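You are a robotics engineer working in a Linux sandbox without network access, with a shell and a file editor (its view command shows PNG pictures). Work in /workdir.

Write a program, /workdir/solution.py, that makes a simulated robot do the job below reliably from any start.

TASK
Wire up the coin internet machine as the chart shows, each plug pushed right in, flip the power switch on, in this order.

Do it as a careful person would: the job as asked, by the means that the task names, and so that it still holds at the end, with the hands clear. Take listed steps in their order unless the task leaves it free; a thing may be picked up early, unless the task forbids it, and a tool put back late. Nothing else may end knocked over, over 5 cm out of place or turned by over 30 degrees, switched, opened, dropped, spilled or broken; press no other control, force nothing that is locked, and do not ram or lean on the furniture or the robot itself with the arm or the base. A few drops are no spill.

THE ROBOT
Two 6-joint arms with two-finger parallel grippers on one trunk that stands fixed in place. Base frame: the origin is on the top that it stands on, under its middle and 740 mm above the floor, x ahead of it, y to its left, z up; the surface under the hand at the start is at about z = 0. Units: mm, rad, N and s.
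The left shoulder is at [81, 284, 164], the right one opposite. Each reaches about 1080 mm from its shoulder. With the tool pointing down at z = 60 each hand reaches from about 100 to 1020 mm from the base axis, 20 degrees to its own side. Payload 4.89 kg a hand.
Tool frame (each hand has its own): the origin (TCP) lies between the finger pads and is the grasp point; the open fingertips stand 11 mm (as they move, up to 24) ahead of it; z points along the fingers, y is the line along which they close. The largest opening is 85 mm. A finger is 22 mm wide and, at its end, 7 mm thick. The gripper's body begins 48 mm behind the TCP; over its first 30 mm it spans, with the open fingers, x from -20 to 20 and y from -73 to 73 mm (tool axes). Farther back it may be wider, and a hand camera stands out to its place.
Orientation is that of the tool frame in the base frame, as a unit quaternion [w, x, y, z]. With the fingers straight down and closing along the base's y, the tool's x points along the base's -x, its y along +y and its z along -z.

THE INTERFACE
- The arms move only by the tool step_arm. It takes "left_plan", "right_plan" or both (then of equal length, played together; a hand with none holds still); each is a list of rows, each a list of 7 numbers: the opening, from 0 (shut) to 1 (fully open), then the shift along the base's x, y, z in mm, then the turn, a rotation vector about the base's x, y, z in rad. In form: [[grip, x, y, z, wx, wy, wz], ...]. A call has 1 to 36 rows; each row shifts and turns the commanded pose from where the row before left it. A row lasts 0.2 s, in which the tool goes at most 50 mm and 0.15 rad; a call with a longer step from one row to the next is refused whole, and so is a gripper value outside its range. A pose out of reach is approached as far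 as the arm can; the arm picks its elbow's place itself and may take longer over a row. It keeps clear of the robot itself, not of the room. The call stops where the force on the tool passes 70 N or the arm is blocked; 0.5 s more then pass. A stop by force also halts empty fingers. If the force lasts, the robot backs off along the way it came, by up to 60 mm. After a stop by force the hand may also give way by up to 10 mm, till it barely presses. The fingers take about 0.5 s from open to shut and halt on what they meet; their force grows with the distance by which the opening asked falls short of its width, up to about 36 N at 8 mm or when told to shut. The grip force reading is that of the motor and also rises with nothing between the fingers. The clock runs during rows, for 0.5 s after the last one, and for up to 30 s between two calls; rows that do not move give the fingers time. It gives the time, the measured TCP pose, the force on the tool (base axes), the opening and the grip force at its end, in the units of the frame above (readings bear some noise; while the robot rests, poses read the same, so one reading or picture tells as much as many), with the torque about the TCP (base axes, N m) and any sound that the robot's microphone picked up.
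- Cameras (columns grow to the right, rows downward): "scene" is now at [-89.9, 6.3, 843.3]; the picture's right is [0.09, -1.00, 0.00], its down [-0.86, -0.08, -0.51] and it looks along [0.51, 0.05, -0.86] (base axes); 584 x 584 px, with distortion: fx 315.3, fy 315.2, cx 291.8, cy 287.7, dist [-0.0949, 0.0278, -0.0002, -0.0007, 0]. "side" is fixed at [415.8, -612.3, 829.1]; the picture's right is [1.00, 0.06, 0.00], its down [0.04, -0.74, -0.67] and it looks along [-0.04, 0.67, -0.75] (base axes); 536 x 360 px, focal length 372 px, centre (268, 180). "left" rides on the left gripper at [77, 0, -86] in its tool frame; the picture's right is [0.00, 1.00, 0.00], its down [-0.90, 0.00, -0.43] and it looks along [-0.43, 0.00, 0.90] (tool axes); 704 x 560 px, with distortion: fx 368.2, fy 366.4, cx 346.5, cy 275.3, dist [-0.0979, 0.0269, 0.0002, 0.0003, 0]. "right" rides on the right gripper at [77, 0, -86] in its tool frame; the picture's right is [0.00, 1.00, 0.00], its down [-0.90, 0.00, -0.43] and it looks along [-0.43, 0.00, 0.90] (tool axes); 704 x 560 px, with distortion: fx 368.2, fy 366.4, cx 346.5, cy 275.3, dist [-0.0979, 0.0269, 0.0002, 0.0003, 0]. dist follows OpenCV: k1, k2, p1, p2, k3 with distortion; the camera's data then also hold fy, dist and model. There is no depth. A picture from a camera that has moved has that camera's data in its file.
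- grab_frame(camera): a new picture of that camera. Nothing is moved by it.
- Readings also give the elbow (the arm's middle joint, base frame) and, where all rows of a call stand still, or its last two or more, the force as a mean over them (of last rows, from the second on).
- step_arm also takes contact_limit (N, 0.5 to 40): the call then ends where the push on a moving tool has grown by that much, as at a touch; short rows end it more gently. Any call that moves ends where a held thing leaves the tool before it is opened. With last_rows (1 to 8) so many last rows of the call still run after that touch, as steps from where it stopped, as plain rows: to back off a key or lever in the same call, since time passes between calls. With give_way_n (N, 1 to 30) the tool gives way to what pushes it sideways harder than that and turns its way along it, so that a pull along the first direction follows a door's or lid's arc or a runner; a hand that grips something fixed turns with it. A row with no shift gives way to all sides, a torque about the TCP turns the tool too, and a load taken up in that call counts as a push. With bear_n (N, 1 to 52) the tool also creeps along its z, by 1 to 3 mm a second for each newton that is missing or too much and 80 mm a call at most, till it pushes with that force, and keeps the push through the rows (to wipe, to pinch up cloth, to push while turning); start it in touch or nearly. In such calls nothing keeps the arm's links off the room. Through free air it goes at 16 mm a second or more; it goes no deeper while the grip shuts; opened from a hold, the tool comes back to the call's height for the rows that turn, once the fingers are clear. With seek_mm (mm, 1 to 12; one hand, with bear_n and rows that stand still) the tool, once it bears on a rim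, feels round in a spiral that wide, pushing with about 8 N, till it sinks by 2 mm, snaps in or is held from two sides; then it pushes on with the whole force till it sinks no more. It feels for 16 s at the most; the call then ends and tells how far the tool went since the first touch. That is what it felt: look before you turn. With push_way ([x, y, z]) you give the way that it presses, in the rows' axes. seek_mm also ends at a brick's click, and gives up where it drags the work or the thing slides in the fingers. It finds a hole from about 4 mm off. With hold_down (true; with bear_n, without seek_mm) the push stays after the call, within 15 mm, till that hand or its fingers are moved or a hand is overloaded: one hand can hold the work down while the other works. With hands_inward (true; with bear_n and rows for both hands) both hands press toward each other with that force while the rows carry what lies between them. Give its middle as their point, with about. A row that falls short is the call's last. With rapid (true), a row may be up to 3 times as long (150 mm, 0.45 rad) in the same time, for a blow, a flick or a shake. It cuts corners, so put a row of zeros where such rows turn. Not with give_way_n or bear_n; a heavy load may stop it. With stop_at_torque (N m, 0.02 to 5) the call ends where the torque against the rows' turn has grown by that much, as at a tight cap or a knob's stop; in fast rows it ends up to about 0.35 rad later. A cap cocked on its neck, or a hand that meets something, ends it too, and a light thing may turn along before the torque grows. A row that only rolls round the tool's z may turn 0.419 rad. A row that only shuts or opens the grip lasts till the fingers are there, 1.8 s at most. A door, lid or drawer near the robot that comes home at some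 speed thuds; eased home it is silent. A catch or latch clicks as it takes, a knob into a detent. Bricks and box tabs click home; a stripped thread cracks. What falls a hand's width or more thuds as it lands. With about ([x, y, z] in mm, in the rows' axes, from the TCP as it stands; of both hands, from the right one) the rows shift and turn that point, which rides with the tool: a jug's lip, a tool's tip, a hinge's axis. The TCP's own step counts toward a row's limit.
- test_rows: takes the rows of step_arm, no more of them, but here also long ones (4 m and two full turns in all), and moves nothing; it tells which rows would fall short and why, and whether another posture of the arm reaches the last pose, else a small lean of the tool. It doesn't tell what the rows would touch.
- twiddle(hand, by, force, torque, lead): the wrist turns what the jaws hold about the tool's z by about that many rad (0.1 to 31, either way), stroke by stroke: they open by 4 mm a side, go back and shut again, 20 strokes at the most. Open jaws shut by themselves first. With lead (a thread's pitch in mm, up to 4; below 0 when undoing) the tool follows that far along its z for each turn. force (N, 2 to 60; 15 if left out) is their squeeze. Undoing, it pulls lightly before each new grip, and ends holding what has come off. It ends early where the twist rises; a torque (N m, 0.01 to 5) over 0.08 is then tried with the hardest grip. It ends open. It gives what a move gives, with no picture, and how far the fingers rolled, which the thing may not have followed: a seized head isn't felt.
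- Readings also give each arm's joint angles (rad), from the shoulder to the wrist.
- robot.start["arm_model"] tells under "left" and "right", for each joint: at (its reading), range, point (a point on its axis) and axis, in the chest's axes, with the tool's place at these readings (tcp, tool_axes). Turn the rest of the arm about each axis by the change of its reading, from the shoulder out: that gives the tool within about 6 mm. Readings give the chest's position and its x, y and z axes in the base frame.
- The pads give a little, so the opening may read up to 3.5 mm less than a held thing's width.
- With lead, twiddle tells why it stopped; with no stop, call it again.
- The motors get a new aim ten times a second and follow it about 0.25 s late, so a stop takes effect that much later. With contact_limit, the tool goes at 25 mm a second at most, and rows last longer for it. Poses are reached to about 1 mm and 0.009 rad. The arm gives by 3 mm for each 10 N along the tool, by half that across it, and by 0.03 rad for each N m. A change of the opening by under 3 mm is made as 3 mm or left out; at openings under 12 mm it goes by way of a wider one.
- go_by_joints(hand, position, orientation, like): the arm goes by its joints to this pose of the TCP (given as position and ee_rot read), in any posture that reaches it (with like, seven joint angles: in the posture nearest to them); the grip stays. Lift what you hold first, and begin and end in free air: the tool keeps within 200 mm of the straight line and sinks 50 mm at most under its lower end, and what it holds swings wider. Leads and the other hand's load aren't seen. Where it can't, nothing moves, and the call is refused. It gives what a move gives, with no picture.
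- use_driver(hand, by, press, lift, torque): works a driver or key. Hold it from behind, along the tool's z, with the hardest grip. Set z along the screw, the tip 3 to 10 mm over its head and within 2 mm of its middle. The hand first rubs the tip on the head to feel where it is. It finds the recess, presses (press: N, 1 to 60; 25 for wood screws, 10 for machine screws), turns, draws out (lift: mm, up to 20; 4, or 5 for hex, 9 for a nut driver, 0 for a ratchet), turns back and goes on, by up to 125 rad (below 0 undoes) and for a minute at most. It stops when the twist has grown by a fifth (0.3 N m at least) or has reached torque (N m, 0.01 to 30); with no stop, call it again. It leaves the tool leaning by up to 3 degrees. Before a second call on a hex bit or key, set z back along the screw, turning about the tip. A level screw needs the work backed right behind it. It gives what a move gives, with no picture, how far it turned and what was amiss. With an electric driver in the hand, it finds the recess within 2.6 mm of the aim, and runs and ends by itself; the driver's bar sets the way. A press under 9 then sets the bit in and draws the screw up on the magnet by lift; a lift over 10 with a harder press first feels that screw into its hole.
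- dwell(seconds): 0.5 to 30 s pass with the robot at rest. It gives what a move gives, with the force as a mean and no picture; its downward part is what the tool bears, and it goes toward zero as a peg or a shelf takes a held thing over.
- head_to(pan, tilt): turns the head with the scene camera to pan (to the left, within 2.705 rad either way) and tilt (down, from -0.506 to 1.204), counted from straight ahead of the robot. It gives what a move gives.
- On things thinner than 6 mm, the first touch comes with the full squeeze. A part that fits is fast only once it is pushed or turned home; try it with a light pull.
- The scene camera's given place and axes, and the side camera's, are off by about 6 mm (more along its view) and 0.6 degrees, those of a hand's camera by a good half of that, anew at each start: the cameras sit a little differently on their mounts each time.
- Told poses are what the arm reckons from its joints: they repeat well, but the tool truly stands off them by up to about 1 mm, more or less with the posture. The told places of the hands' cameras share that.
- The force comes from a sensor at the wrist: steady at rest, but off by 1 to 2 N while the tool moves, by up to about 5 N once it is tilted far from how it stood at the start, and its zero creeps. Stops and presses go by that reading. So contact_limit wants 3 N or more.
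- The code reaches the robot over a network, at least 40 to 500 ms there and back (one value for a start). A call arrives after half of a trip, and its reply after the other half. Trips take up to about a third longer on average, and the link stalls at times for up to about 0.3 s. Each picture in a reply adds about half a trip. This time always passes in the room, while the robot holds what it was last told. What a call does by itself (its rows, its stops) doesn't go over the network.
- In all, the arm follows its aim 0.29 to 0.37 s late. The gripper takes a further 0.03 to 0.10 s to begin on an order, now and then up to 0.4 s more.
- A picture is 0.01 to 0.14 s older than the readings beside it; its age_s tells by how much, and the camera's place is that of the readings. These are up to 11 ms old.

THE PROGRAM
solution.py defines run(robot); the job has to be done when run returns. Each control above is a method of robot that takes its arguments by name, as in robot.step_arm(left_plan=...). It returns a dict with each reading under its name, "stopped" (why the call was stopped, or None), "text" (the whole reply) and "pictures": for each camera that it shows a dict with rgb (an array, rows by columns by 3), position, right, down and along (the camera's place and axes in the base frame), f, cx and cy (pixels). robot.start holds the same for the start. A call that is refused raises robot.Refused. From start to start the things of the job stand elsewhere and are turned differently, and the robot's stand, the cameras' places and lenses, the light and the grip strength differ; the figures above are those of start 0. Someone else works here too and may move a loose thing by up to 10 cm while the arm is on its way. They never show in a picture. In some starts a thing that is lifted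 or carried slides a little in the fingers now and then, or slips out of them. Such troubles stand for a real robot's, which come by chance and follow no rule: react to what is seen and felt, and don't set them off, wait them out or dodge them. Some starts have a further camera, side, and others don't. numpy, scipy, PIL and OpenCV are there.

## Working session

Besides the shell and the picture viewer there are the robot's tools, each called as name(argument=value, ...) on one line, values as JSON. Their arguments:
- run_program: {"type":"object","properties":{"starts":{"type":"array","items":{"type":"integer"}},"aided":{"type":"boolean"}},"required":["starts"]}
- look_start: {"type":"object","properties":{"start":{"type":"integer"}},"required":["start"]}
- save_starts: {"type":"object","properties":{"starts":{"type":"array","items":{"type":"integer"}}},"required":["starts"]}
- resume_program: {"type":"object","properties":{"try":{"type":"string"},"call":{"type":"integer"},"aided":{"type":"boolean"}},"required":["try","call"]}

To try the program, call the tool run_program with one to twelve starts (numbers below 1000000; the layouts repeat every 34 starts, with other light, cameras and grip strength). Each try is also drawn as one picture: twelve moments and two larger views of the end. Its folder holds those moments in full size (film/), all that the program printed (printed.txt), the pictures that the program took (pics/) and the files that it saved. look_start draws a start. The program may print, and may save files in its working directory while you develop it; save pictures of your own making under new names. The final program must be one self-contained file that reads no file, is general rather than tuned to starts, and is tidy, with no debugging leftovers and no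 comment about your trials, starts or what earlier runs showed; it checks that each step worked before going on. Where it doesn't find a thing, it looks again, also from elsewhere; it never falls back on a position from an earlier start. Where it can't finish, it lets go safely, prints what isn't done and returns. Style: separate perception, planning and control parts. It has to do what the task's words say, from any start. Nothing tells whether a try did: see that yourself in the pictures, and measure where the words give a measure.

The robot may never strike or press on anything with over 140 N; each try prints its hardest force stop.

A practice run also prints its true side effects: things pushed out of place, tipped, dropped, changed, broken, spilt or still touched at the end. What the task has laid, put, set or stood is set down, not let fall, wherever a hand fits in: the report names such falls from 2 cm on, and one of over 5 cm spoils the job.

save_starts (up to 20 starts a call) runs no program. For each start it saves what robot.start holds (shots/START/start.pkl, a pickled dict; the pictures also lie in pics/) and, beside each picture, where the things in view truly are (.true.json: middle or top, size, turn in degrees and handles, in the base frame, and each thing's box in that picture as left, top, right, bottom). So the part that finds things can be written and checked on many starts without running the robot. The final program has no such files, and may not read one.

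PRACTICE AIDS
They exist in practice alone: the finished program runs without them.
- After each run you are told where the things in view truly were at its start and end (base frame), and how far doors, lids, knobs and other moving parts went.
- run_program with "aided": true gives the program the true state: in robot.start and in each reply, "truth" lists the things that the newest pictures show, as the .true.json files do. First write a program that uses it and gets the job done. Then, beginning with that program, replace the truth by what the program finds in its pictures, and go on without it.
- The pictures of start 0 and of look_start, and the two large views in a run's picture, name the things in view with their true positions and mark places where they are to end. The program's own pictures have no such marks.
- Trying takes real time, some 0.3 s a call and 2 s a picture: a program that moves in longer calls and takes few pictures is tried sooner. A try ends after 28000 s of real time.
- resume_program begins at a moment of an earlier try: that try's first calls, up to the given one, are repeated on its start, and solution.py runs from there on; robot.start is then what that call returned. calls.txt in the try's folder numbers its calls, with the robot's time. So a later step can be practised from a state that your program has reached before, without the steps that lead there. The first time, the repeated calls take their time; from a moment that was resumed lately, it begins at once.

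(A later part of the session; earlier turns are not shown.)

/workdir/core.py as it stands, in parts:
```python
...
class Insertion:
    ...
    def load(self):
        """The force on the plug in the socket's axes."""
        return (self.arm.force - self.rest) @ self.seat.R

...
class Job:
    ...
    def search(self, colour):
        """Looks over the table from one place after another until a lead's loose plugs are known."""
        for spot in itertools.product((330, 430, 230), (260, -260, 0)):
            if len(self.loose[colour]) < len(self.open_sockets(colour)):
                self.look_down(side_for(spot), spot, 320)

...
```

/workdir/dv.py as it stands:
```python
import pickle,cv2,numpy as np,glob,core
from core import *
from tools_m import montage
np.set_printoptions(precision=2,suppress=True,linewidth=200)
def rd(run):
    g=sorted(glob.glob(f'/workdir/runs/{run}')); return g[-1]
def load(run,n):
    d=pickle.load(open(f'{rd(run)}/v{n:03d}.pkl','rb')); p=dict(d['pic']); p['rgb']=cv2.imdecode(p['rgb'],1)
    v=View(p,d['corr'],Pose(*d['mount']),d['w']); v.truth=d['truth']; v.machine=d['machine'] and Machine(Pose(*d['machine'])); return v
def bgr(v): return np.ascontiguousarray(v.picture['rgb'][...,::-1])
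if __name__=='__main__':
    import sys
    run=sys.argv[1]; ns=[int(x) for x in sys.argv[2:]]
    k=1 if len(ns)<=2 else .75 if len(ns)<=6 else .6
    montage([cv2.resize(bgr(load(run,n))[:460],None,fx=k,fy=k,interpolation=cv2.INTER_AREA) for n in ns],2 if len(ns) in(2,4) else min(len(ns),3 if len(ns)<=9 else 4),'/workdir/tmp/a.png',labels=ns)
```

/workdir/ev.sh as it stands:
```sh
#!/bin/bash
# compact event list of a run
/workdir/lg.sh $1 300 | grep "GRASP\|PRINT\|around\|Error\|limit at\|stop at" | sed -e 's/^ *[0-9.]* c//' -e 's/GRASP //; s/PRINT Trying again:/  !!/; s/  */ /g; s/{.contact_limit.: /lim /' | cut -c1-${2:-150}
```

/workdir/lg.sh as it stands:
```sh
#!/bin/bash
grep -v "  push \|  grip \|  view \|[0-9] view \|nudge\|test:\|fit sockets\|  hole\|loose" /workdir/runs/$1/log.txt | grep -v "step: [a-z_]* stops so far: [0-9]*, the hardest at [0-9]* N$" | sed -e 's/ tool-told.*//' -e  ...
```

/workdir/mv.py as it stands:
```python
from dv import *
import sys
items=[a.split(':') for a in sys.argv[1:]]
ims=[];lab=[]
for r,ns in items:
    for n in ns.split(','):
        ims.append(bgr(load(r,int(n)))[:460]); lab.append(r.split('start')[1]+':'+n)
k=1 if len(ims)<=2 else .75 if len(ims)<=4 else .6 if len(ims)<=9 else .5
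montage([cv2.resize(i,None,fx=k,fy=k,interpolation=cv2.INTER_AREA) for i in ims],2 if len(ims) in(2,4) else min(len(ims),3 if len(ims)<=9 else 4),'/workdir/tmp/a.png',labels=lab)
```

```bash
cd /workdir; ./ev.sh 015_start1 | head -50; grep "test:" runs/015_start1/log.txt | tail -5
```

```text
49 around v13 grey timer COIN z 7.0 pitch 0 course 31 TRUE d[ 1.3 -0.7 0. ] h0 tilt90 z[0.0, 14.0]
55 v13 grey [298. 250.] 7 -> timer COIN left DIRECT l10 s-2 g1.8 o28 cost 0.5 h42 
94 around v19 grey coin PULSE z 7.0 pitch 0 course 31 TRUE d[-0.7 -1. 0. ] h-2 tilt90 z[0.0, 14.0]
167 v19 grey [289. 368.] 70 -> coin PULSE left SHIFT l-15 s-2 g1.8 o28 cost 7.0 h14 spot [332. 253.] -0
187 around v23 grey coin PULSE z 7.0 pitch 0 course 31 TRUE d[ 0.1 -0.9 0. ] h-0 tilt90 z[0.0, 14.0]
188 v23 grey [333. 254.] 9 -> coin PULSE left DIRECT l15 s-2 g1.8 o28 cost 0.0 h42 
231 around v30 red timer POWER z 7.0 pitch 0 course 31 TRUE d[ 0. -0.4 0. ] h1 tilt90 z[0.0, 14.0]
232 v30 red [325. 86.] 14 -> timer POWER left DIRECT l15 s-2 g1.8 o28 cost 0.0 h42 
271 around v36 red supply 5 V z 7.0 pitch 0 course 31 TRUE d[-0.6 -0.7 0. ] h-0 tilt90 z[0.0, 14.0]
272 v36 red [362. -48.] 1 -> supply 5 V right DIRECT l15 s-2 g1.8 o28 cost 0.0 h42 
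312 around v43 green supply 12 V z 7.0 pitch 0 course 29 TRUE d[ 0.3 -0.4 0. ] h0 tilt90 z[0.0, 14.0]
313 v43 green [ 349. -287.] -18 -> supply 12 V ASIDE right SHIFT l0 s0 g1.8 o28 cost 6.5 h14 spot [ 347. -206.] 25
333 around v47 yellow router LAN z 7.0 pitch 0 course 31 TRUE d[ 0.8 -0.5 0. ] h-0 tilt90 z[0.0, 14.0]
334 v47 yellow [ 340. -101.] 7 -> router LAN right DIRECT l15 s-2 g1.8 o28 cost 0.0 h42 
373 around v53 yellow timer NET z 7.0 pitch 0 COVERED course 0 TRUE d[0.6 0. 0. ] h0 tilt90 z[0.0, 14.0]
373 !! no grasp reaches the yellow plug.
384 around v56 yellow timer NET z 9.2 pitch 7 COVERED course 0 TRUE d[ 0.2 0.2 -2.2] h-0 tilt90 z[0.0, 14.0]
384 !! no grasp reaches the yellow plug.
395 around v59 yellow timer NET z 7.0 pitch 0 COVERED course 0 TRUE d[-0.6 0.2 0. ] h0 tilt90 z[0.0, 14.0]
395 !! no grasp reaches the yellow plug.
406 around v62 yellow timer NET z 9.0 pitch 7 COVERED course 0 TRUE d[ 0.2 0.2 -2.1] h-0 tilt90 z[0.0, 14.0]
406 !! no grasp reaches the yellow plug.
417 around v65 yellow timer NET z 7.0 pitch 0 COVERED course 0 TRUE d[ 0.4 -0.1 0. ] h0 tilt90 z[0.0, 14.0]
417 !! no grasp reaches the yellow plug.
428 around v68 yellow timer NET z 8.3 pitch -5 COVERED course 0 TRUE d[ 0.3 0.1 -1.3] h-1 tilt90 z[0.0, 14.0]
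428 !! no grasp reaches the yellow plug.
439 around v71 yellow timer NET z 7.0 pitch 0 COVERED course 0 TRUE d[-0.2 -0. 0. ] h0 tilt90 z[0.0, 14.0]
439 !! no grasp reaches the yellow plug.
450 around v74 yellow timer NET z 8.8 pitch 7 COVERED course 0 TRUE d[ 0.4 0. -1.9] h-0 tilt90 z[0.0, 14.0]
450 !! no grasp reaches the yellow plug.
461 around v77 yellow timer NET z 7.0 pitch 0 COVERED course 0 TRUE d[-0.6 0.1 0. ] h1 tilt90 z[0.0, 14.0]
461 !! no grasp reaches the yellow plug.
472 around v80 yellow timer NET z 8.7 pitch 6 COVERED course 0 TRUE d[ 0.2 0.1 -1.7] h-0 tilt90 z[0.0, 14.0]
472 !! no grasp reaches the yellow plug.
483 around v83 yellow timer NET z 7.0 pitch 0 COVERED course 0 TRUE d[0.2 0.1 0. ] h0 tilt90 z[0.0, 14.0]
483 !! no grasp reaches the yellow plug.
494 around v86 yellow timer NET z 7.0 pitch 0 COVERED course 0 TRUE d[-0.2 0.1 0. ] h-1 tilt90 z[0.0, 14.0]
494 !! no grasp reaches the yellow plug.
505 around v89 yellow timer NET z 7.0 pitch 0 COVERED course 0 TRUE d[-0.2 0.2 0. ] h-0 tilt90 z[0.0, 14.0]
505 !! no grasp reaches the yellow plug.
516 around v92 yellow timer NET z 9.2 pitch 6 COVERED course 0 TRUE d[ 0.2 0.1 -2.2] h-0 tilt90 z[0.0, 14.0]
516 !! no grasp reaches the yellow plug.
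527 around v95 yellow timer NET z 7.0 pitch 0 COVERED course 0 TRUE d[-0.3 0.2 0. ] h-0 tilt90 z[0.0, 14.0]
527 !! no grasp reaches the yellow plug.
538 around v98 yellow timer NET z 8.5 pitch 6 COVERED course 0 TRUE d[ 0.2 0. -1.5] h-0 tilt90 z[0.0, 14.0]
538 !! no grasp reaches the yellow plug.
549 around v101 yellow timer NET z 7.0 pitch 0 COVERED course 0 TRUE d[0.2 0. 0. ] h-0 tilt90 z[0.0, 14.0]
549 !! no grasp reaches the yellow plug.
560 around v104 yellow timer NET z 7.0 pitch 0 COVERED course 0 TRUE d[-0.1 0.1 0. ] h-1 tilt90 z[0.0, 14.0]
560 !! no grasp reaches the yellow plug.
 131.1 c162    test: left_ left hand would fall short: row 4, 5, 6, 7, 8, 9, 10 (row 4: the arm would meet the robot's body; short by 12.0 mm and 0.0 rad; another posture of the arm reaches the las
 131.1 c163    test: left_ left hand would fall short: row 4, 5, 6, 7, 8, 9, 10 (row 4: the arm would meet the robot's body; short by 12.0 mm and 0.0 rad; another posture of the arm reaches the las
 131.1 c164    test: left_ left hand would fall short: row 3, 4, 5, 6, 7, 8, 9, 10, 11, 12 (row 3: joint 6 at its end (1 is at the shoulder); short by 11.0 mm and 0.384 rad; another posture of the 
 131.1 c165    test: left_ left hand would fall short: row 5, 6, 7, 8, 9, 10, 11 (row 5: the arm would meet the robot's body; short by 12.0 mm and 0.0 rad; another posture of the arm reaches the la
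 131.1 c166    test: left_ left hand would fall short: row 3, 4, 5, 6, 7, 8, 9 (row 3: the arm would meet the robot's body; short by 12.0 mm and 0.0 rad; another posture of the arm reaches the last
```

```bash
cd /workdir; ./ev.sh 015_start11 | head -30; echo; ./ev.sh 015_start19 | head -24
```

```text
40 around v10 red supply 5 V z 7.0 pitch 0 course 30 TRUE d[2.5 0.6 0. ] h1 tilt90 z[0.0, 14.0]
41 v10 red [303. 141.] -19 -> supply 5 V ASIDE left SHIFT l0 s0 g5.2 o28 cost 7.4 h20 spot [331. 35.] -30
61 around v14 red timer POWER z 7.0 pitch 0 course 29 TRUE d[ 0.8 -1.3 0. ] h-0 tilt90 z[0.0, 14.0]
77 v14 red [348. 272.] 15 -> timer POWER ASIDE left SHIFT l0 s0 g1.8 o28 cost 10.4 h26 spot [187. 204.] -18
100 around v19 grey timer COIN z 7.0 pitch 0 course 31 TRUE d[2.9 0.2 0. ] h1 tilt90 z[0.0, 14.0]
127 v19 grey [315. 331.] -8 -> timer COIN left DIRECT l0 s-7 g1.8 o28 cost 2.1 h42 
159 !! the grey plug has gone.
171 around v27 grey coin PULSE z 8.8 pitch -5 course 31 TRUE d[ 0.4 1.7 -1.8] h-0 tilt88 z[0.0, 15.0]
190 v27 grey [120. 147.] -115 -> coin PULSE left DIRECT l5 s-2 g5.2 o28 cost 2.4 h42 
203 stop at left [330.9 293.2 31.2] h0 F [-0.2 -0.7 2.2] lim 4}
205 !! the grey plug has slid in the fingers.
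214 around v33 grey coin PULSE z 7.0 pitch 0 course 30 TRUE d[2.1 0. 0. ] h-2 tilt88 z[0.0, 15.0]
215 v33 grey [336. 290.] 30 -> coin PULSE left DIRECT l15 s-2 g1.8 o28 cost 4.5 h42 
219 stop at left [330.9 286.7 28.9] h29 F [-0.3 0. 3.1] lim 5}
255 around v40 yellow timer NET z 7.0 pitch 0 course 30 TRUE d[ 1.7 -1. 0. ] h-1 tilt90 z[0.0, 14.0]
256 v40 yellow [376. 98.] -18 -> timer NET ASIDE left SHIFT l0 s0 g1.8 o28 cost 5.3 h14 spot [371. 77.] -25
276 around v44 red supply 5 V z 7.0 pitch 0 course 31 TRUE d[ 2.4 -0.5 0. ] h1 tilt88 z[0.0, 15.0]
277 v44 red [294. 73.] -1 -> supply 5 V left DIRECT l15 s-2 g1.8 o28 cost 0.0 h42 
313 around v50 red timer POWER z 7.0 pitch 0 course 31 TRUE d[-0.4 -1.5 0. ] h0 tilt90 z[0.0, 14.0]
314 v50 red [219. 204.] 83 -> timer POWER left DIRECT l15 s-2 g1.8 o28 cost 0.0 h42 
356 around v57 yellow timer NET z 7.0 pitch 0 course 30 TRUE d[1.5 0.1 0. ] h0 tilt90 z[0.0, 14.0]
357 v57 yellow [370. 77.] -29 -> timer NET left DIRECT l15 s-2 g1.8 o28 cost 0.0 h42 
397 around v63 yellow router LAN z 7.0 pitch 0 course 31 TRUE d[ 2.2 -1. 0. ] h-1 tilt90 z[0.0, 14.0]
398 v63 yellow [ 299. -129.] -17 -> router LAN right DIRECT l15 s-2 g1.8 o28 cost 0.0 h42 
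441 around v70 green supply 12 V z 7.0 pitch 0 course 30 TRUE d[ 1.2 -1.5 0. ] h-0 tilt90 z[0.0, 14.0]
457 v70 green [ 296. -250.] 6 -> supply 12 V right DIRECT l5 s-2 g1.8 o28 cost 1.0 h43 
498 around v77 green router POWER z 7.0 pitch 0 course 31 TRUE d[0.6 0.4 0. ] h-0 tilt90 z[0.0, 14.0]
517 v77 green [ 314. -368.] -66 -> router POWER right DIRECT l5 s-2 g1.8 o28 cost 1.0 h42 
579 PRINT The machine is wired up and switched on.

40 around v10 red supply 5 V z 7.0 pitch 0 course 29 TRUE d[ 0.2 -0.8 0. ] h-1 tilt90 z[0.0, 14.0]
41 v10 red [284. 102.] -18 -> supply 5 V ASIDE left SHIFT l0 s0 g1.8 o28 cost 6.2 h14 spot [309. 34.] -30
61 around v14 red timer POWER z 7.0 pitch 0 course 29 TRUE d[-0.6 -0.7 0. ] h-1 tilt90 z[0.0, 14.0]
62 v14 red [330. 234.] -7 -> timer POWER ASIDE left SHIFT l0 s0 g1.8 o28 cost 6.3 h14 spot [340. 139.] -30
82 around v18 grey timer COIN z 7.0 pitch 0 course 31 TRUE d[-0.1 -0.7 0. ] h1 tilt90 z[0.0, 14.0]
89 v18 grey [361. 332.] -31 -> timer COIN left DIRECT l10 s-2 g1.8 o28 cost 0.5 h42 
126 around v24 grey coin PULSE z 7.0 pitch 0 course 31 TRUE d[1.6 0.5 0. ] h1 tilt90 z[0.0, 14.0]
199 v24 grey [404. 404.] 35 -> coin PULSE left DRAG l0 s0 g-1.5 o22 cost 13.1 h14 site [-49. -0.] spot [326. 367.] 22
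203 stop at left [364.9 375.2 24. ] h35 F [0.5 0.1 0. ] lim 5}
219 around v28 grey coin PULSE z 7.0 pitch 0 course 31 TRUE d[0.2 0.3 0. ] h-0 tilt90 z[0.0, 14.0]
226 v28 grey [371. 386.] 32 -> coin PULSE left DIRECT l10 s-2 g1.8 o28 cost 0.5 h42 
237 !! the grey plug is not between the fingers.
246 around v33 grey coin PULSE z 7.0 pitch 0 course 31 TRUE d[0.2 0.4 0. ] h-0 tilt90 z[0.0, 14.0]
253 v33 grey [371. 385.] 32 -> coin PULSE left DIRECT l10 s-2 g1.8 o28 cost 5.0 h42 
264 !! the grey plug is not between the fingers.
273 around v38 grey coin PULSE z 7.0 pitch 0 course 30 TRUE d[-0.4 -0.2 0. ] h-1 tilt90 z[0.0, 14.0]
274 v38 grey [372. 386.] 34 -> coin PULSE left SHIFT l15 s2 g1.8 o28 cost 8.3 h14 spot [372. 294.] 0
294 around v42 grey coin PULSE z 7.0 pitch 0 course 31 TRUE d[-0.2 -0.2 0. ] h-1 tilt90 z[0.0, 14.0]
295 v42 grey [372. 295.] 0 -> coin PULSE left DIRECT l15 s-2 g1.8 o28 cost 0.0 h42 
337 around v49 red timer POWER z 7.0 pitch 0 course 27 TRUE d[-0.4 -1.1 0. ] h0 tilt90 z[0.0, 14.0]
338 v49 red [341. 142.] -43 -> timer POWER left DIRECT l15 s-2 g1.8 o28 cost 0.0 h42 
373 around v55 red supply 5 V z 7.0 pitch 0 course 29 TRUE d[-0.3 -1. 0. ] h0 tilt90 z[0.0, 14.0]
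374 v55 red [301. 40.] -18 -> supply 5 V left DIRECT l15 s-2 g1.8 o28 cost 0.0 h42 
414 around v62 green supply 12 V z 7.0 pitch 0 course 21 TRUE d[-0.7 -0.1 0. ] h1 tilt90 z[0.0, 14.0]
```

```bash
cd /workdir; python sv.py 015_start1:47,53 015_start11:10,14,19,27; ./lg.sh 015_start19 | grep "held fit" | head -5; grep loose runs/015_start11/log.txt | head -8 | cut -c1-220
```

```text
 134.6 c98    held fit grey d [-0.4  0.8  0. ] q0.51 TRUE d[-0.3 -1.4 -0. ] h0 tilt90 z[0.0, 14.0]
 143.9 c100   held fit grey d [ 1.  -0.4 -0. ] q0.65 TRUE d[-1.6 -0.2  0.2] h0 tilt90 z[33.0, 47.0]
 246.9 c235   held fit grey d [-2.8  0.6  0. ] q0.00 TRUE d[ 2.4 -0.1  0. ] h-0 tilt90 z[0.0, 14.0]
 277.7 c262   held fit grey d [-4.5  0.6  0. ] q0.00 TRUE d[ 3.7  0.2 -0. ] h0 tilt90 z[0.0, 14.0]
 343.2 c304   held fit grey d [0.8 0.6 0. ] q0.69 TRUE d[-0.9 -0.7 -0. ] h-0 tilt90 z[0.0, 14.0]
  36.1 c31    loose grey [318. 334.] -25 ; grey [263. 215.] -24 ; red [347. 275.] -16 ; red [304. 141.] -20 ; yell [ 299. -129.] -19 ; yell [376.  97.] -20
  38.8 c34    loose grey [263. 216.] -24 ; grey [318. 334.] -26 ; red [303. 141.] -19 ; red [346. 275.] -17 ; yell [376.  98.] -19 ; yell [ 299. -129.] -18
  71.7 c55    loose grey [318. 334.] -25 ; grey [263. 214.] -23 ; red [348. 272.] 15 ; red [331.  36.] -33 ; yell [377.  97.] -20 ; yell [ 211. -109.] -79
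 108.3 c91    loose grey [315. 332.] -7 ; grey [125. 154.] -83 ; red [193. 206.] 2 ; red [297.  72.] -4 ; yell [377.  98.] -20 ; yell [ 300. -129.] -19
 110.9 c94    loose grey [315. 331.] -8 ; grey [ 90. 483.] 128 ; red [297.  71.] -3 ; red [194. 206.] 4 ; yell [377.  97.] -21 ; yell [ 300. -129.] -19
 170.6 c159   loose red [206. 213.] -161 ; red [297.  71.] -3 ; yell [377.  97.] -21 ; yell [ 300. -129.] -19
 173.9 c162   loose grey [120. 146.] -114 ; red [202. 211.] 17 ; red [295.  73.] -0 ; yell [376.  97.] -20 ; yell [ 300. -130.] -19
 176.7 c165   loose grey [120. 147.] -115 ; red [203. 212.] 18 ; red [295.  73.] -0 ; yell [ 300. -129.] -18 ; yell [376.  97.] -20
```

View /workdir/tmp/a.png

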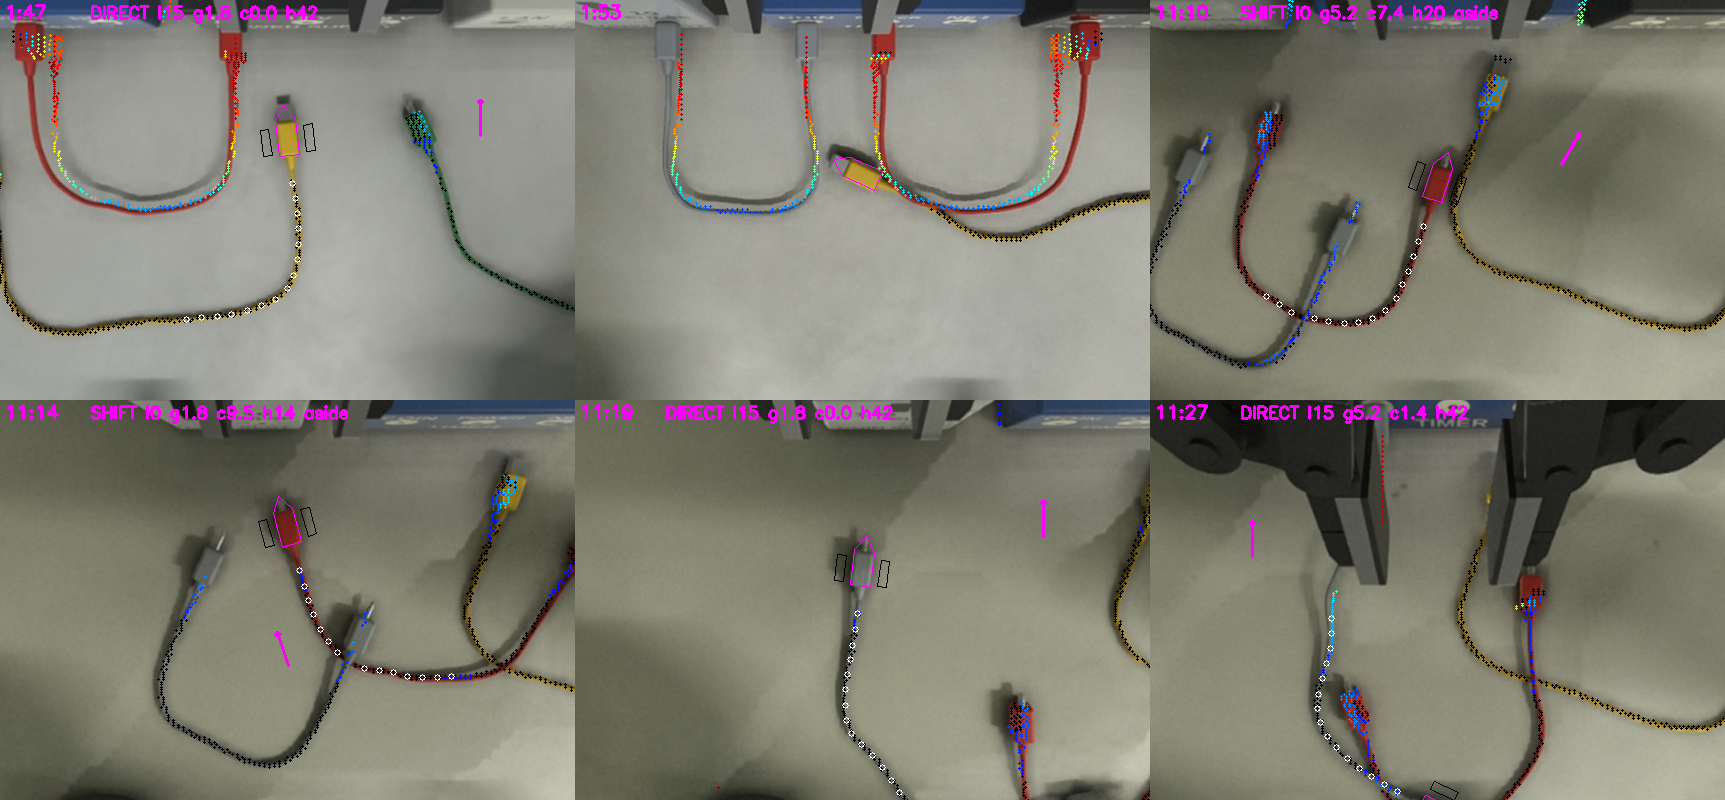

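```bash
cd /workdir; ./lg.sh 015_start13 170 | sed -n '/GRASP.*router LAN/,/PRINT Trying/p' | head -40; grep -n "push " runs/015_start13/log.txt | sed -n '/depth/p' | awk 'NR>52 && NR<72' | cut -c1-110; echo; ./lg.sh 015_start11 170 | sed -n '/GRASP v27/,/slid/p'
```

```text
 421.8 c302 GRASP v48 yellow [ 248. -165.] -30 -> router LAN  right DIRECT l15 s-2 g1.8 o28  cost 2.8 h42  
 437.0 c311   held fit yellow d [-1.7 -0.2  0. ] q0.82 TRUE d[ 4.   1.  -1.4] h-0 tilt90 z[0.0, 14.0]
 437.0 c311   took w 15.8 in tool [-0.9 -0.2 21.6] F [-0.6  1.  -0.4] z 28.3
 446.2 c313   held fit yellow d [ 0.   0.1 -0. ] q0.79 TRUE d[ 4.7  0.7 -1.2] h-0 tilt83 z[29.0, 49.0]
 458.8 c321   pushed False snap False
 472.0 c330   pushed False snap False
 485.1 c339   pushed False snap False
 498.4 c348   pushed False snap False
 511.6 c357   pushed False snap False
 521.7 c364   pushed False snap False
 535.0 c373   pushed False snap False
 549.3 c378 PRINT Trying again: the yellow plug does not go into router LAN.
 558.3 c388 GRASP v54 yellow [ 358. -208.] -20 -> router LAN  right DIRECT l15 s-2 g1.8 o28  cost 4.5 h42  
 573.2 c397   held fit yellow d [ 0.1 -0.4  0. ] q0.88 TRUE d[1.6 0.5 0. ] h0 tilt90 z[0.0, 14.0]
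 573.2 c397   took w 15.8 in tool [-2.9 -0.4 22. ] F [-0.1  0.4 -0.5] z 27.4
 577.6 c399   held fit yellow d [ 0. -0. -0.] q0.89 TRUE d[1.7 0.7 0.8] h0 tilt90 z[34.0, 48.0]
 594.2 c410    step: right heard: snap
 601.8 c415   pushed True snap True
 618.6 c429   around v61 green supply 12 V z 7.0 pitch 0  course 27 TRUE d[1.1 0.2 0. ] h-1 tilt90 z[0.0, 14.0]
 618.6 c430 GRASP v61 green [ 351. -147.] -12 -> supply 12 V  right DIRECT l15 s-2 g1.8 o28  cost 0.0 h42  
 633.6 c439   held fit green d [-0.3 -0.4  0. ] q0.88 TRUE d[1.4 1.  0. ] h-0 tilt90 z[0.0, 14.0]
 633.6 c439   took w 15.8 in tool [-2.1 -0.4 22.2] F [ 0.8  0.6 -0.2] z 27.6
 640.9 c441   held fit green d [0.1 0.1 0. ] q0.87 TRUE d[1.1 0.5 0.1] h0 tilt90 z[34.0, 48.0]
 656.3 c451    step: right heard: snap
 662.3 c455   pushed True snap True
 675.9 c466   around v67 green router POWER z 7.0 pitch 0  course 30 TRUE d[1.3 1.7 0. ] h0 tilt90 z[0.0, 14.0]
 675.9 c485 GRASP v67 green [ 310. -329.] -41 -> router POWER  right DIRECT l5 s-2 g1.8 o28  cost 1.0 h42  
 695.8 c494   held fit green d [ 0.5 -0.4  0. ] q0.88 TRUE d[0.5 1.2 0. ] h0 tilt90 z[0.0, 14.0]
 695.8 c494   took w 15.8 in tool [-2.7 -0.4 20.4] F [-0.3  0.2  0.4] z 26.6
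 702.2 c496   held fit green d [-0.3  0.2 -0. ] q0.85 TRUE d[ 1.5 -0.1  0.2] h0 tilt90 z[34.0, 48.0]
 716.1 c505    step: right heard: snap
 722.3 c509   pushed True snap True
 729.0 c514 gap green -321.0 -0.7
 729.0 c514 gap yellow -211.0 -0.6
 732.0 c517 gap green -66.0 -1.2
 732.0 c517 gap red -11.0 -0.9
 739.7 c522 gap yellow 79.0 0.1
 739.7 c522 gap red 134.0 0.2
 742.1 c525 gap grey 189.0 -0.2
 742.1 c525 gap grey 289.0 0.2
192: 317.0 c231     push -7.5 short -0.0 depth 10.0 yz [ 0.1 -0.2] F [-3.8 -0.6 -2.3] 
193: 318.6 c232     push -1.0 short -0.1 depth 10.1 yz [ 0.1 -0.2] F [-0.4 -0.9 -6.3] 
215: 369.8 c265     push  4.0 short 12.0 depth 1.0 yz [-0.7  0. ] F [ 0.  -0.2 -0.4] 
216: 371.3 c266     push  2.0 short 10.8 depth 2.2 yz [-0.5 -0.3] F [-2.7  0.3 -0.8] 
217: 372.9 c267     push  2.0 short 9.7 depth 3.3 yz [-0.2 -0.3] F [-4.9  0.9  0. ] 
218: 374.4 c268     push  2.0 short 8.8 depth 4.2 yz [-0.2 -0.2] F [-7.1  0.7  1.6] 
219: 375.9 c269     push  2.0 short 6.6 depth 6.4 yz [-0.3 -0.2] F [-5.2  0.6  1.4] 
220: 377.4 c270     push  2.0 short 5.5 depth 7.5 yz [-0.1 -0.2] F [-9.7  0.8  2.1] 
221: 378.9 c271     push  2.0 short 5.1 depth 7.9 yz [-0.2 -0.1] F [-12.4  -1.8   0.5] 
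222: 380.3 c272     push  2.0 short 4.2 depth 8.8 yz [-0.2 -0.1] F [-18.8   2.    3.6] 
224: 381.8 c273     push  2.0 short -0.2 depth 13.2 yz [-0.2 -0.3] F [-12.4  -1.2   0.1] SNAP
225: 383.4 c274     push  2.0 short -0.2 depth 13.2 yz [-0.2 -0.3] F [-16.3   0.8   1.2] 
226: 384.9 c275     push  2.0 short -0.2 depth 13.2 yz [-0.3 -0.2] F [-22.6  -1.4   2.1] 
227: 386.4 c276     push  2.0 short -0.3 depth 13.3 yz [-0.2 -0.2] F [-29.4  -0.6   2.7] 
228: 387.9 c277     push -7.5 short -0.4 depth 13.4 yz [-0.2 -0.4] F [-6.1 -0.5 -3.6] 
229: 389.4 c278     push -1.6 short -0.4 depth 13.4 yz [-0.2 -0.6] F [-0.9 -0.9 -3.5] 
254: 451.0 c316     push  4.0 short 15.0 depth -2.0 yz [-0.5  0.3] F [-9.8 -0.8  2.5] 
255: 452.7 c317     push  2.0 short 15.0 depth -2.0 yz [-0.5  0.3] F [-13.5  -0.7   3.6] 
256: 454.3 c318     push  2.0 short 14.9 depth -1.9 yz [-0.5  0.5] F [-19.1  -0.4   5.3] 

 181.9 c190 GRASP v27 grey [120. 147.] -115 -> coin PULSE  left DIRECT l5 s-2 g5.2 o28  cost 2.4 h42  
 198.2 c199   held fit grey d [ 1.3  1.1 -0. ] q0.64 TRUE d[-0.1 -0.  -1.8] h0 tilt88 z[0.0, 15.0]
 198.2 c199   took w 15.9 in tool [-4.2  1.1 21. ] F [-0.3  0.4  0.3] z 29.5
 212.5 c201   held fit grey d [ 0.8 -0.9  0. ] q0.00 TRUE d[-0.6 -0.4 -1.4] h-0 tilt98 z[28.0, 49.0]
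 220.2 c203    step: left_ touch row 17
 220.2 c203    stop at left [330.9 293.2  31.2] h0 F [-0.2 -0.7  2.2] {'contact_limit': 4}
 225.1 c205 PRINT Trying again: the grey plug has slid in the fingers.
```

```bash
cd /workdir; ./ev.sh 015_start15 135 | grep -v "^[0-9]* around.*pitch 0 course 3"; ./lg.sh 015_start15 250| grep -B3 -A3 "86 N" | head -12
```

```text
130 v10 grey [344. 322.] -19 -> timer COIN left DRAG l0 s0 g-1.5 o22 cost 20.9 h24 site [-36. 0.] spot [275. 273.] 46
134 stop at left [308.7 333.9 24.1] h-19 F [ 0.3 -0.2 1.7] lim 5}
167 v14 grey [307. 295.] 26 -> timer COIN left DIRECT l5 s-2 g1.8 o28 cost 1.0 h42 
460 v20 grey [345. 399.] 35 -> coin PULSE left DRAG l-15 s0 g-1.5 o22 cost 16.1 h27 site [-73. 2.] spot [274. 260.] 71
464 stop at left [289.3 363.1 26. ] h35 F [0.8 0.5 1.7] lim 5}
480 around v24 grey coin PULSE z 7.0 pitch 0 course 29 TRUE d[ 1.7 -0.5 0. ] h-1 tilt90 z[0.0, 14.0]
509 v24 grey [301. 332.] 31 -> coin PULSE left SHIFT l0 s0 g1.8 o28 cost 8.5 h14 spot [321. 294.] 0
551 v28 grey [321. 294.] 3 -> coin PULSE left DIRECT l5 s-7 g5.2 o28 cost 2.4 h42 
627 v36 red [258. 233.] -7 -> timer POWER left DRAG l-15 s0 g-1.5 o22 cost 17.5 h35 site [-55. 1.] spot [164. 116.] 56
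631 stop at left [211.3 238.6 26.3] h-14 F [ 0.7 -1. 1.3] lim 5}
648 v40 yellow [263. 62.] -5 -> timer NET ASIDE left SHIFT l0 s0 g1.8 o28 cost 7.4 h14 spot [289. 67.] -2
668 around v44 red supply 5 V z 7.0 pitch 0 course 26 TRUE d[2.1 0.2 0. ] h-0 tilt90 z[0.0, 14.0]
669 v44 red [253. 114.] 25 -> supply 5 V left DIRECT l15 s-2 g1.8 o28 cost 0.0 h42 
706 around v50 red timer POWER z 7.7 pitch 5 course 31 TRUE d[ 0.5 -0.9 -0.7] h0 tilt90 z[0.0, 14.0]
707 v50 red [224. 171.] 79 -> timer POWER left DIRECT l15 s-2 g1.8 o28 cost 0.7 h42 
759 around v57 yellow timer NET z 7.0 pitch 0 COVERED course 30 TRUE d[1.7 0.2 0. ] h-1 tilt90 z[0.0, 14.0]
760 v57 yellow [288. 67.] -1 -> timer NET left DRAG l0 s0 g-1.5 o22 cost 13.5 h56 site [-37. -1.] spot [151. 68.] -1
764 stop at left [251. 66.5 24.3] h-2 F [-0.2 -0.4 1.6] lim 5}
769 stop at left [220.1 66.6 35.3] h-1 F [ 4.5 -2.5 1.9] lim 9}
771 stop at left [223.8 67.3 91.8] h-1 F [ 6.4 -0.9 -1.2] lim 12}
772 stop at left [221.9 66.5 92.3] h-1 F [10.2 -1.3 -2. ] lim 20}
772 !! the lead is held back.
774 step: left_ stopped in row 6 (left hand): the force on the tool passed its limit at 86 N (the readings are from after the stop); th
774 stop at left [330.9 79.8 188.4] h0 F [ 2.6 -4.2 -16.1] {}
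774 !! the left arm stopped short.
784 v61 yellow [256. 64.] -5 -> timer NET left DIRECT l15 s-2 g1.8 o28 cost 0.0 h42 
824 v67 yellow [ 212. -172.] -22 -> router LAN right DIRECT l15 s-2 g1.8 o28 cost 0.0 h42 
864 around v74 green supply 12 V z 7.0 pitch 0 course 29 TRUE d[-0.1 1.7 0. ] h-1 tilt90 z[0.0, 14.0]
865 v74 green [ 282. -102.] -26 -> supply 12 V right DIRECT l15 s-2 g1.8 o28 cost 0.0 h42 
902 around v80 green router POWER z 8.0 pitch 12 course 31 TRUE d[-0.8 1.3 -0.9] h-2 tilt90 z[0.0, 14.0]
1244 !! no grasp reaches the green plug.
1606 !! no grasp reaches the green plug.
1617 around v86 green router POWER z 8.5 pitch 9 course 31 TRUE d[-0.8 1.4 -1.4] h-1 tilt90 z[0.0, 14.0]
1958 !! no grasp reaches the green plug.
2319 !! no grasp reaches the green plug.
2670 !! no grasp reaches the green plug.
3031 !! no grasp reaches the green plug.
3042 around v98 green router POWER z 8.0 pitch 10 course 31 TRUE d[-0.8 1.1 -0.9] h-1 tilt90 z[0.0, 14.0]
3383 !! no grasp reaches the green plug.
3744 !! no grasp reaches the green plug.
3755 around v104 green router POWER z 8.1 pitch 11 course 29 TRUE d[-0.7 1.3 -1. ] h-1 tilt90 z[0.0, 14.0]
4088 v104 green [ 197. -270.] -39 -> router POWER right DRAG l30 s0 g-1.5 o22 cost 17.1 h31 site [-37. 1.] spot [ 219. -160.] -118
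4092 stop at right [ 160. -237.6 26.2] h-47 F [-1.5 0. 2.3] lim 5}
4108 around v108 green router POWER z 8.1 pitch 10 course 31 TRUE d[-0.3 0.8 -1. ] h0 tilt90 z[0.0, 14.0]
4115 v108 green [ 245. -187.] -50 -> router POWER right DRAG l0 s0 g-1.5 o22 cost 17.3 h37 site [-49. -0.] spot [ 154. -185.] 6
4119 stop at right [ 214. -149.3 23.5] h-51 F [0.5 0. 0.8] lim 5}
4191 v112 green [ 195. -219.] -42 -> router POWER right SHIFT l-15 s-2 g1.8 o28 cost 11.8 h14 spot [ 322. -270.] 0
4217 v116 green [ 323. -271.] -13 -> router POWER right DIRECT l10 s-2 g1.8 o28 cost 0.5 h42 
4277 PRINT The machine is wired up and switched on.
 707.1 c772    step: left_ touch row 2
 707.1 c772    stop at left [221.9  66.5  92.3] h-1 F [10.2 -1.3 -2. ] {'contact_limit': 20}
 707.1 c772 PRINT Trying again: the lead is held back.
 710.5 c774    step: left_ stopped in row 6 (left hand): the force on the tool passed its limit at 86 N (the readings are from after the stop); the commanded pose is now the measured one
 710.5 c774    stop at left [330.9  79.8 188.4] h0 F [  2.6  -4.2 -16.1] {}
 710.5 c774 PRINT Trying again: the left arm stopped short.
 719.8 c783   around v61 yellow timer NET z 7.0 pitch 0  course 30 TRUE d[2.  0.5 0. ] h-0 tilt90 z[0.0, 14.0]
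```

```bash
cd /workdir; python sv.py 015_start15:36,40,50,57,61,80; cp tmp/a.png tmp/b.png; grep -h "around v" runs/015*/log.txt | grep -v "z 7.0 pitch 0 .*tilt\(90\|89\|91\|88\|92\) " | sed -e 's/.*around //; s/course.*TRUE//' | awk '{print}' | cut -c1-120 | grep -v "yellow timer NET z [89].* COVERED" | head -50
```

```text
v27 grey coin PULSE z 8.8 pitch -5   d[ 0.4  1.7 -1.8] h-0 tilt88 z[0.0, 15.0]
v48 yellow router LAN z 8.2 pitch 7   d[ 1.6  0.8 -1.5] h-1 tilt90 z[0.0, 14.0]
v50 red timer POWER z 7.7 pitch 5   d[ 0.5 -0.9 -0.7] h0 tilt90 z[0.0, 14.0]
v80 green router POWER z 8.0 pitch 12   d[-0.8  1.3 -0.9] h-2 tilt90 z[0.0, 14.0]
v86 green router POWER z 8.5 pitch 9   d[-0.8  1.4 -1.4] h-1 tilt90 z[0.0, 14.0]
v98 green router POWER z 8.0 pitch 10   d[-0.8  1.1 -0.9] h-1 tilt90 z[0.0, 14.0]
v104 green router POWER z 8.1 pitch 11   d[-0.7  1.3 -1. ] h-1 tilt90 z[0.0, 14.0]
v108 green router POWER z 8.1 pitch 10   d[-0.3  0.8 -1. ] h0 tilt90 z[0.0, 14.0]
v63 green router POWER z 8.0 pitch 6   d[ 0.2  1.1 -1. ] h-1 tilt90 z[0.0, 14.0]
v16 grey coin PULSE z 10.2 pitch 1   d[ 1.5 -1.1 -3.2] h-1 tilt90 z[0.0, 14.0]
```

View /workdir/tmp/b.png

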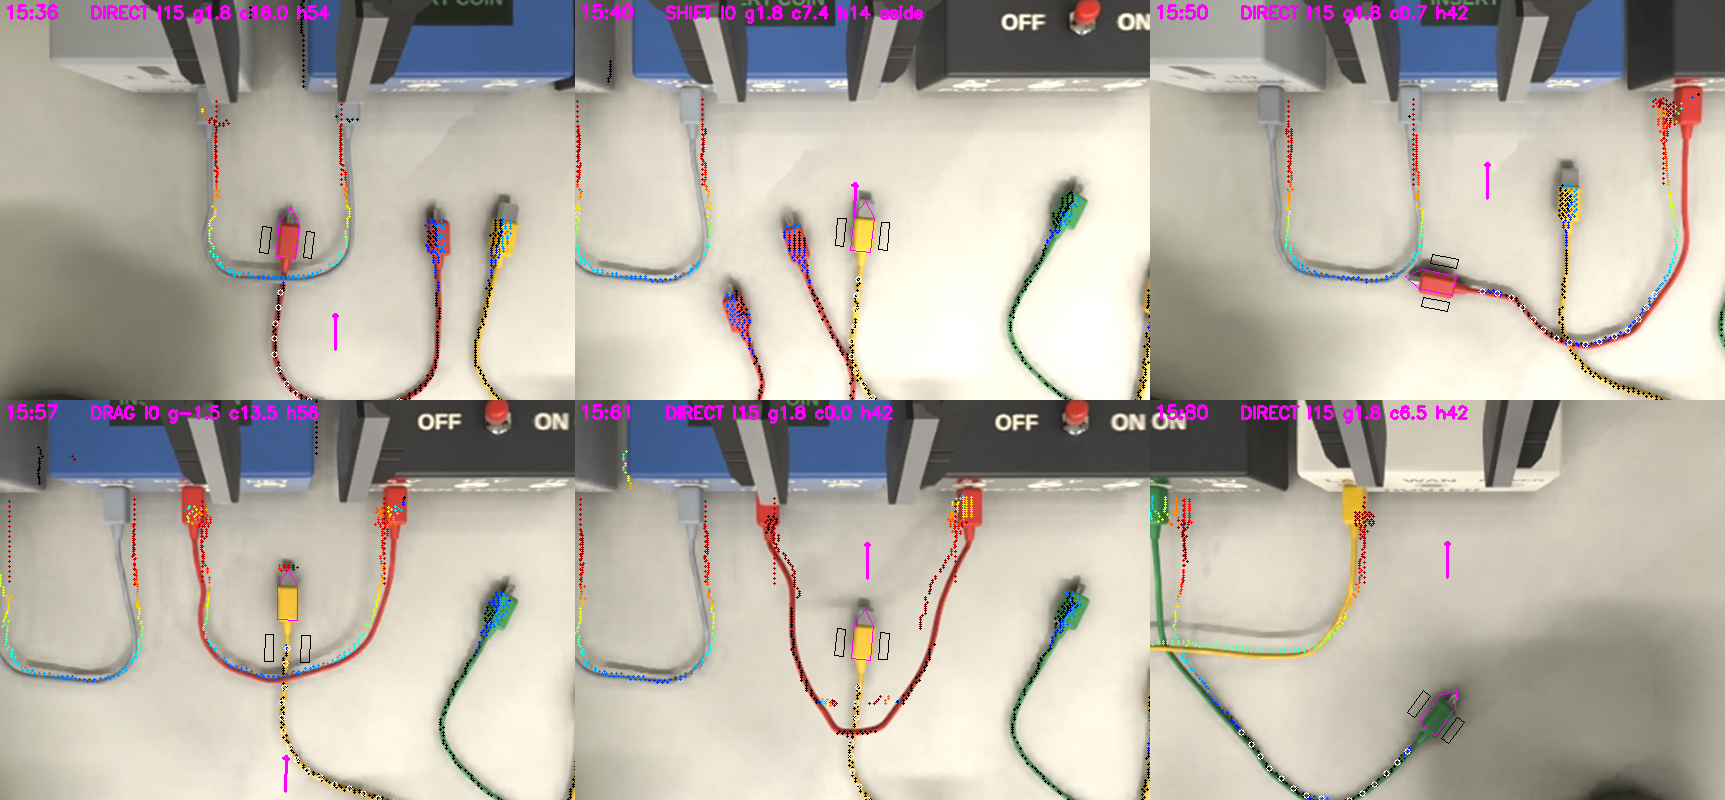

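```bash
cd /workdir; ./ev.sh 015_start18 135 | grep -v "^[0-9]* around.*pitch 0 course [23]" | tail -22; ./ev.sh 015_start6 135 | grep -v "^[0-9]* around.*pitch 0 course [23]" | head -12
```

```text
312 v33 red [268. 10.] -34 -> supply 5 V left DIRECT l15 s-2 g1.8 o28 cost 0.0 h42 
352 around v40 green supply 12 V z 7.0 pitch 0 course 12 TRUE d[1.7 1. 0. ] h0 tilt90 z[0.0, 14.0]
353 v40 green [ 325. -207.] -26 -> supply 12 V ASIDE right SHIFT l0 s0 g1.8 o28 cost 7.6 h14 spot [ 243. -173.] 30
376 v44 yellow [374. 84.] -16 -> timer NET left DIRECT l15 s-2 g1.8 o28 cost 0.0 h42 
416 v50 yellow [ 302. -147.] -17 -> router LAN right DIRECT l15 s-2 g1.8 o28 cost 0.0 h42 
457 around v57 green supply 12 V z 7.0 pitch 0 course 19 TRUE d[ 1.3 -0.1 0. ] h0 tilt90 z[0.0, 14.0]
463 v57 green [ 241. -172.] 16 -> supply 12 V right DIRECT l10 s-2 g1.8 o28 cost 0.5 h42 
501 around v63 green router POWER z 8.0 pitch 6 course 30 TRUE d[ 0.2 1.1 -1. ] h-1 tilt90 z[0.0, 14.0]
861 !! no grasp reaches the green plug.
1247 !! no grasp reaches the green plug.
1618 !! no grasp reaches the green plug.
1705 v72 green [ 250. -354.] -77 -> router POWER left SHIFT l-15 s-2 g1.8 o28 cost 6.5 h14 spot [ 372. -306.] 0
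1711 !! the fingers meet something beside the plug.
1797 v76 green [ 250. -354.] -78 -> router POWER left SHIFT l-15 s-2 g1.8 o28 cost 11.0 h14 spot [ 372. -306.] 0
1803 !! the fingers meet something beside the plug.
1979 v80 green [ 251. -354.] -78 -> router POWER left SHIFT l-15 s-2 g1.8 o28 cost 15.5 h14 spot [ 372. -306.] 0
1985 !! the fingers meet something beside the plug.
2370 !! no grasp reaches the green plug.
2592 v87 green [ 249. -356.] -77 -> router POWER right DRAG l30 s0 g-1.5 o22 cost 16.3 h14 site [-37. -0.] spot [ 302. -241.] -123
2596 stop at right [ 239.3 -307.5 26.4] h-77 F [-0.1 -0.6 0.5] lim 5}
2616 v92 green [ 335. -268.] -50 -> router POWER right DIRECT l15 s-2 g1.8 o28 cost 0.0 h42 
2677 PRINT The machine is wired up and switched on.
41 v10 red [305. 140.] -33 -> supply 5 V ASIDE left SHIFT l0 s0 g1.8 o28 cost 6.7 h27 spot [363. 34.] -30
62 v14 red [383. 254.] 8 -> timer POWER ASIDE left SHIFT l15 s2 g1.8 o28 cost 7.3 h14 spot [363. 131.] -30
83 v18 grey [335. 314.] 42 -> timer COIN left DIRECT l15 s-2 g1.8 o28 cost 0.0 h42 
482 !! no grasp reaches the grey plug.
702 v27 grey [260. 411.] 79 -> coin PULSE right DRAG l-15 s0 g-1.5 o22 cost 14.9 h14 site [-36. 0.] spot [336. 275.] 127
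724 v31 grey [340. 314.] 61 -> coin PULSE left DIRECT l15 s-2 g1.8 o28 cost 0.0 h42 
767 v38 red [363. 131.] -30 -> timer POWER left DIRECT l15 s-2 g1.8 o28 cost 0.0 h42 
804 v44 red [358. 29.] 5 -> supply 5 V left DIRECT l15 s-2 g1.8 o28 cost 0.0 h42 
847 around v51 yellow timer NET z 7.0 pitch 0 COVERED course 31 TRUE d[ 2.8 -0.7 0. ] h-1 tilt90 z[0.0, 14.0]
848 v51 yellow [295. 72.] 10 -> timer NET left DRAG l0 s0 g-1.5 o22 cost 12.5 h30 site [-37. -0.] spot [190. 84.] -10
852 stop at left [258. 65.3 24. ] h10 F [0. 1.3 0.5] lim 5}
869 v55 yellow [227. 78.] 1 -> timer NET left DIRECT l15 s-2 g1.8 o28 cost 0.0 h42 
```

```bash
cd /workdir; ./lg.sh 015_start18 220 | sed -n '/GRASP v72/,/PRINT/p'; python - <<'EOF'
import re,collections,glob
c=collections.Counter()
for f in glob.glob('runs/015*/log.txt'):
    for l in open(f):
        m=re.search(r'test: (\w+?)_? .*\(row \d+: ([^;]*);',l)
        if m: c[m.group(2)]+=1
print(c)
import pickle
s=pickle.load(open('shots/0/start.pkl','rb'))
for k,v in s['arm_model']['left'].items(): print(k,v)
EOF
python mv.py 015_start18:72,75 015_start6:24,51
```

```text
1058.1 c1705 GRASP v72 green [ 250. -354.] -77 -> router POWER  left SHIFT l-15 s-2 g1.8 o28  cost 6.5 h14  spot [ 372. -306.] 0
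1088.6 c1709    step: left_ left hand out of reach, approached as far as the arm can: row 4 (row 4: the arm would meet the other arm; short by 4.0 mm and 0.0 rad)
1093.4 c1711 PRINT Trying again: the fingers meet something beside the plug.
Counter({"the arm would meet the robot's body": 3721, 'the arm would meet the other arm': 2134, 'joint 6 at its end (1 is at the shoulder)': 912, 'joint 3 at its end (1 is at the shoulder)': 215})
at [-0.15289, -0.10647, 0.0, 1.54915, 1.44304, 1.5708, -0.15359]
range [[-2.96706, 2.96706], [-1.65806, 1.95477], [0.0, 0.0], [0.03491, 2.86234], [-1.15192, 4.76475], [-2.96706, 2.96706], [-3.05433, 3.05433]]
point [[60.0, 420.0, 0.0], [81.0, 283.6, 0.0], [81.0, 283.6, 0.0], [16.4, 406.2, 422.6], [400.7, 465.4, 472.7], [420.0, 339.9, 472.7], [518.9, 355.1, 372.8]]
axis [[0.0, 0.0, -1.0], [-0.1523, 0.9883, 0.0], [0.0, 0.0, 0.0], [-0.1523, 0.9883, 0.0], [0.1523, -0.9883, 0.0], [0.9883, 0.1523, 0.0004], [-0.0004, -0.0001, 1.0]]
slides [False, False, False, False, False, False, False]
tcp [518.9, 355.2, 230.7]
tool_axes [[-1.0, 0.0007, -0.0004], [0.0007, 1.0, 0.0001], [0.0004, 0.0001, -1.0]]
```

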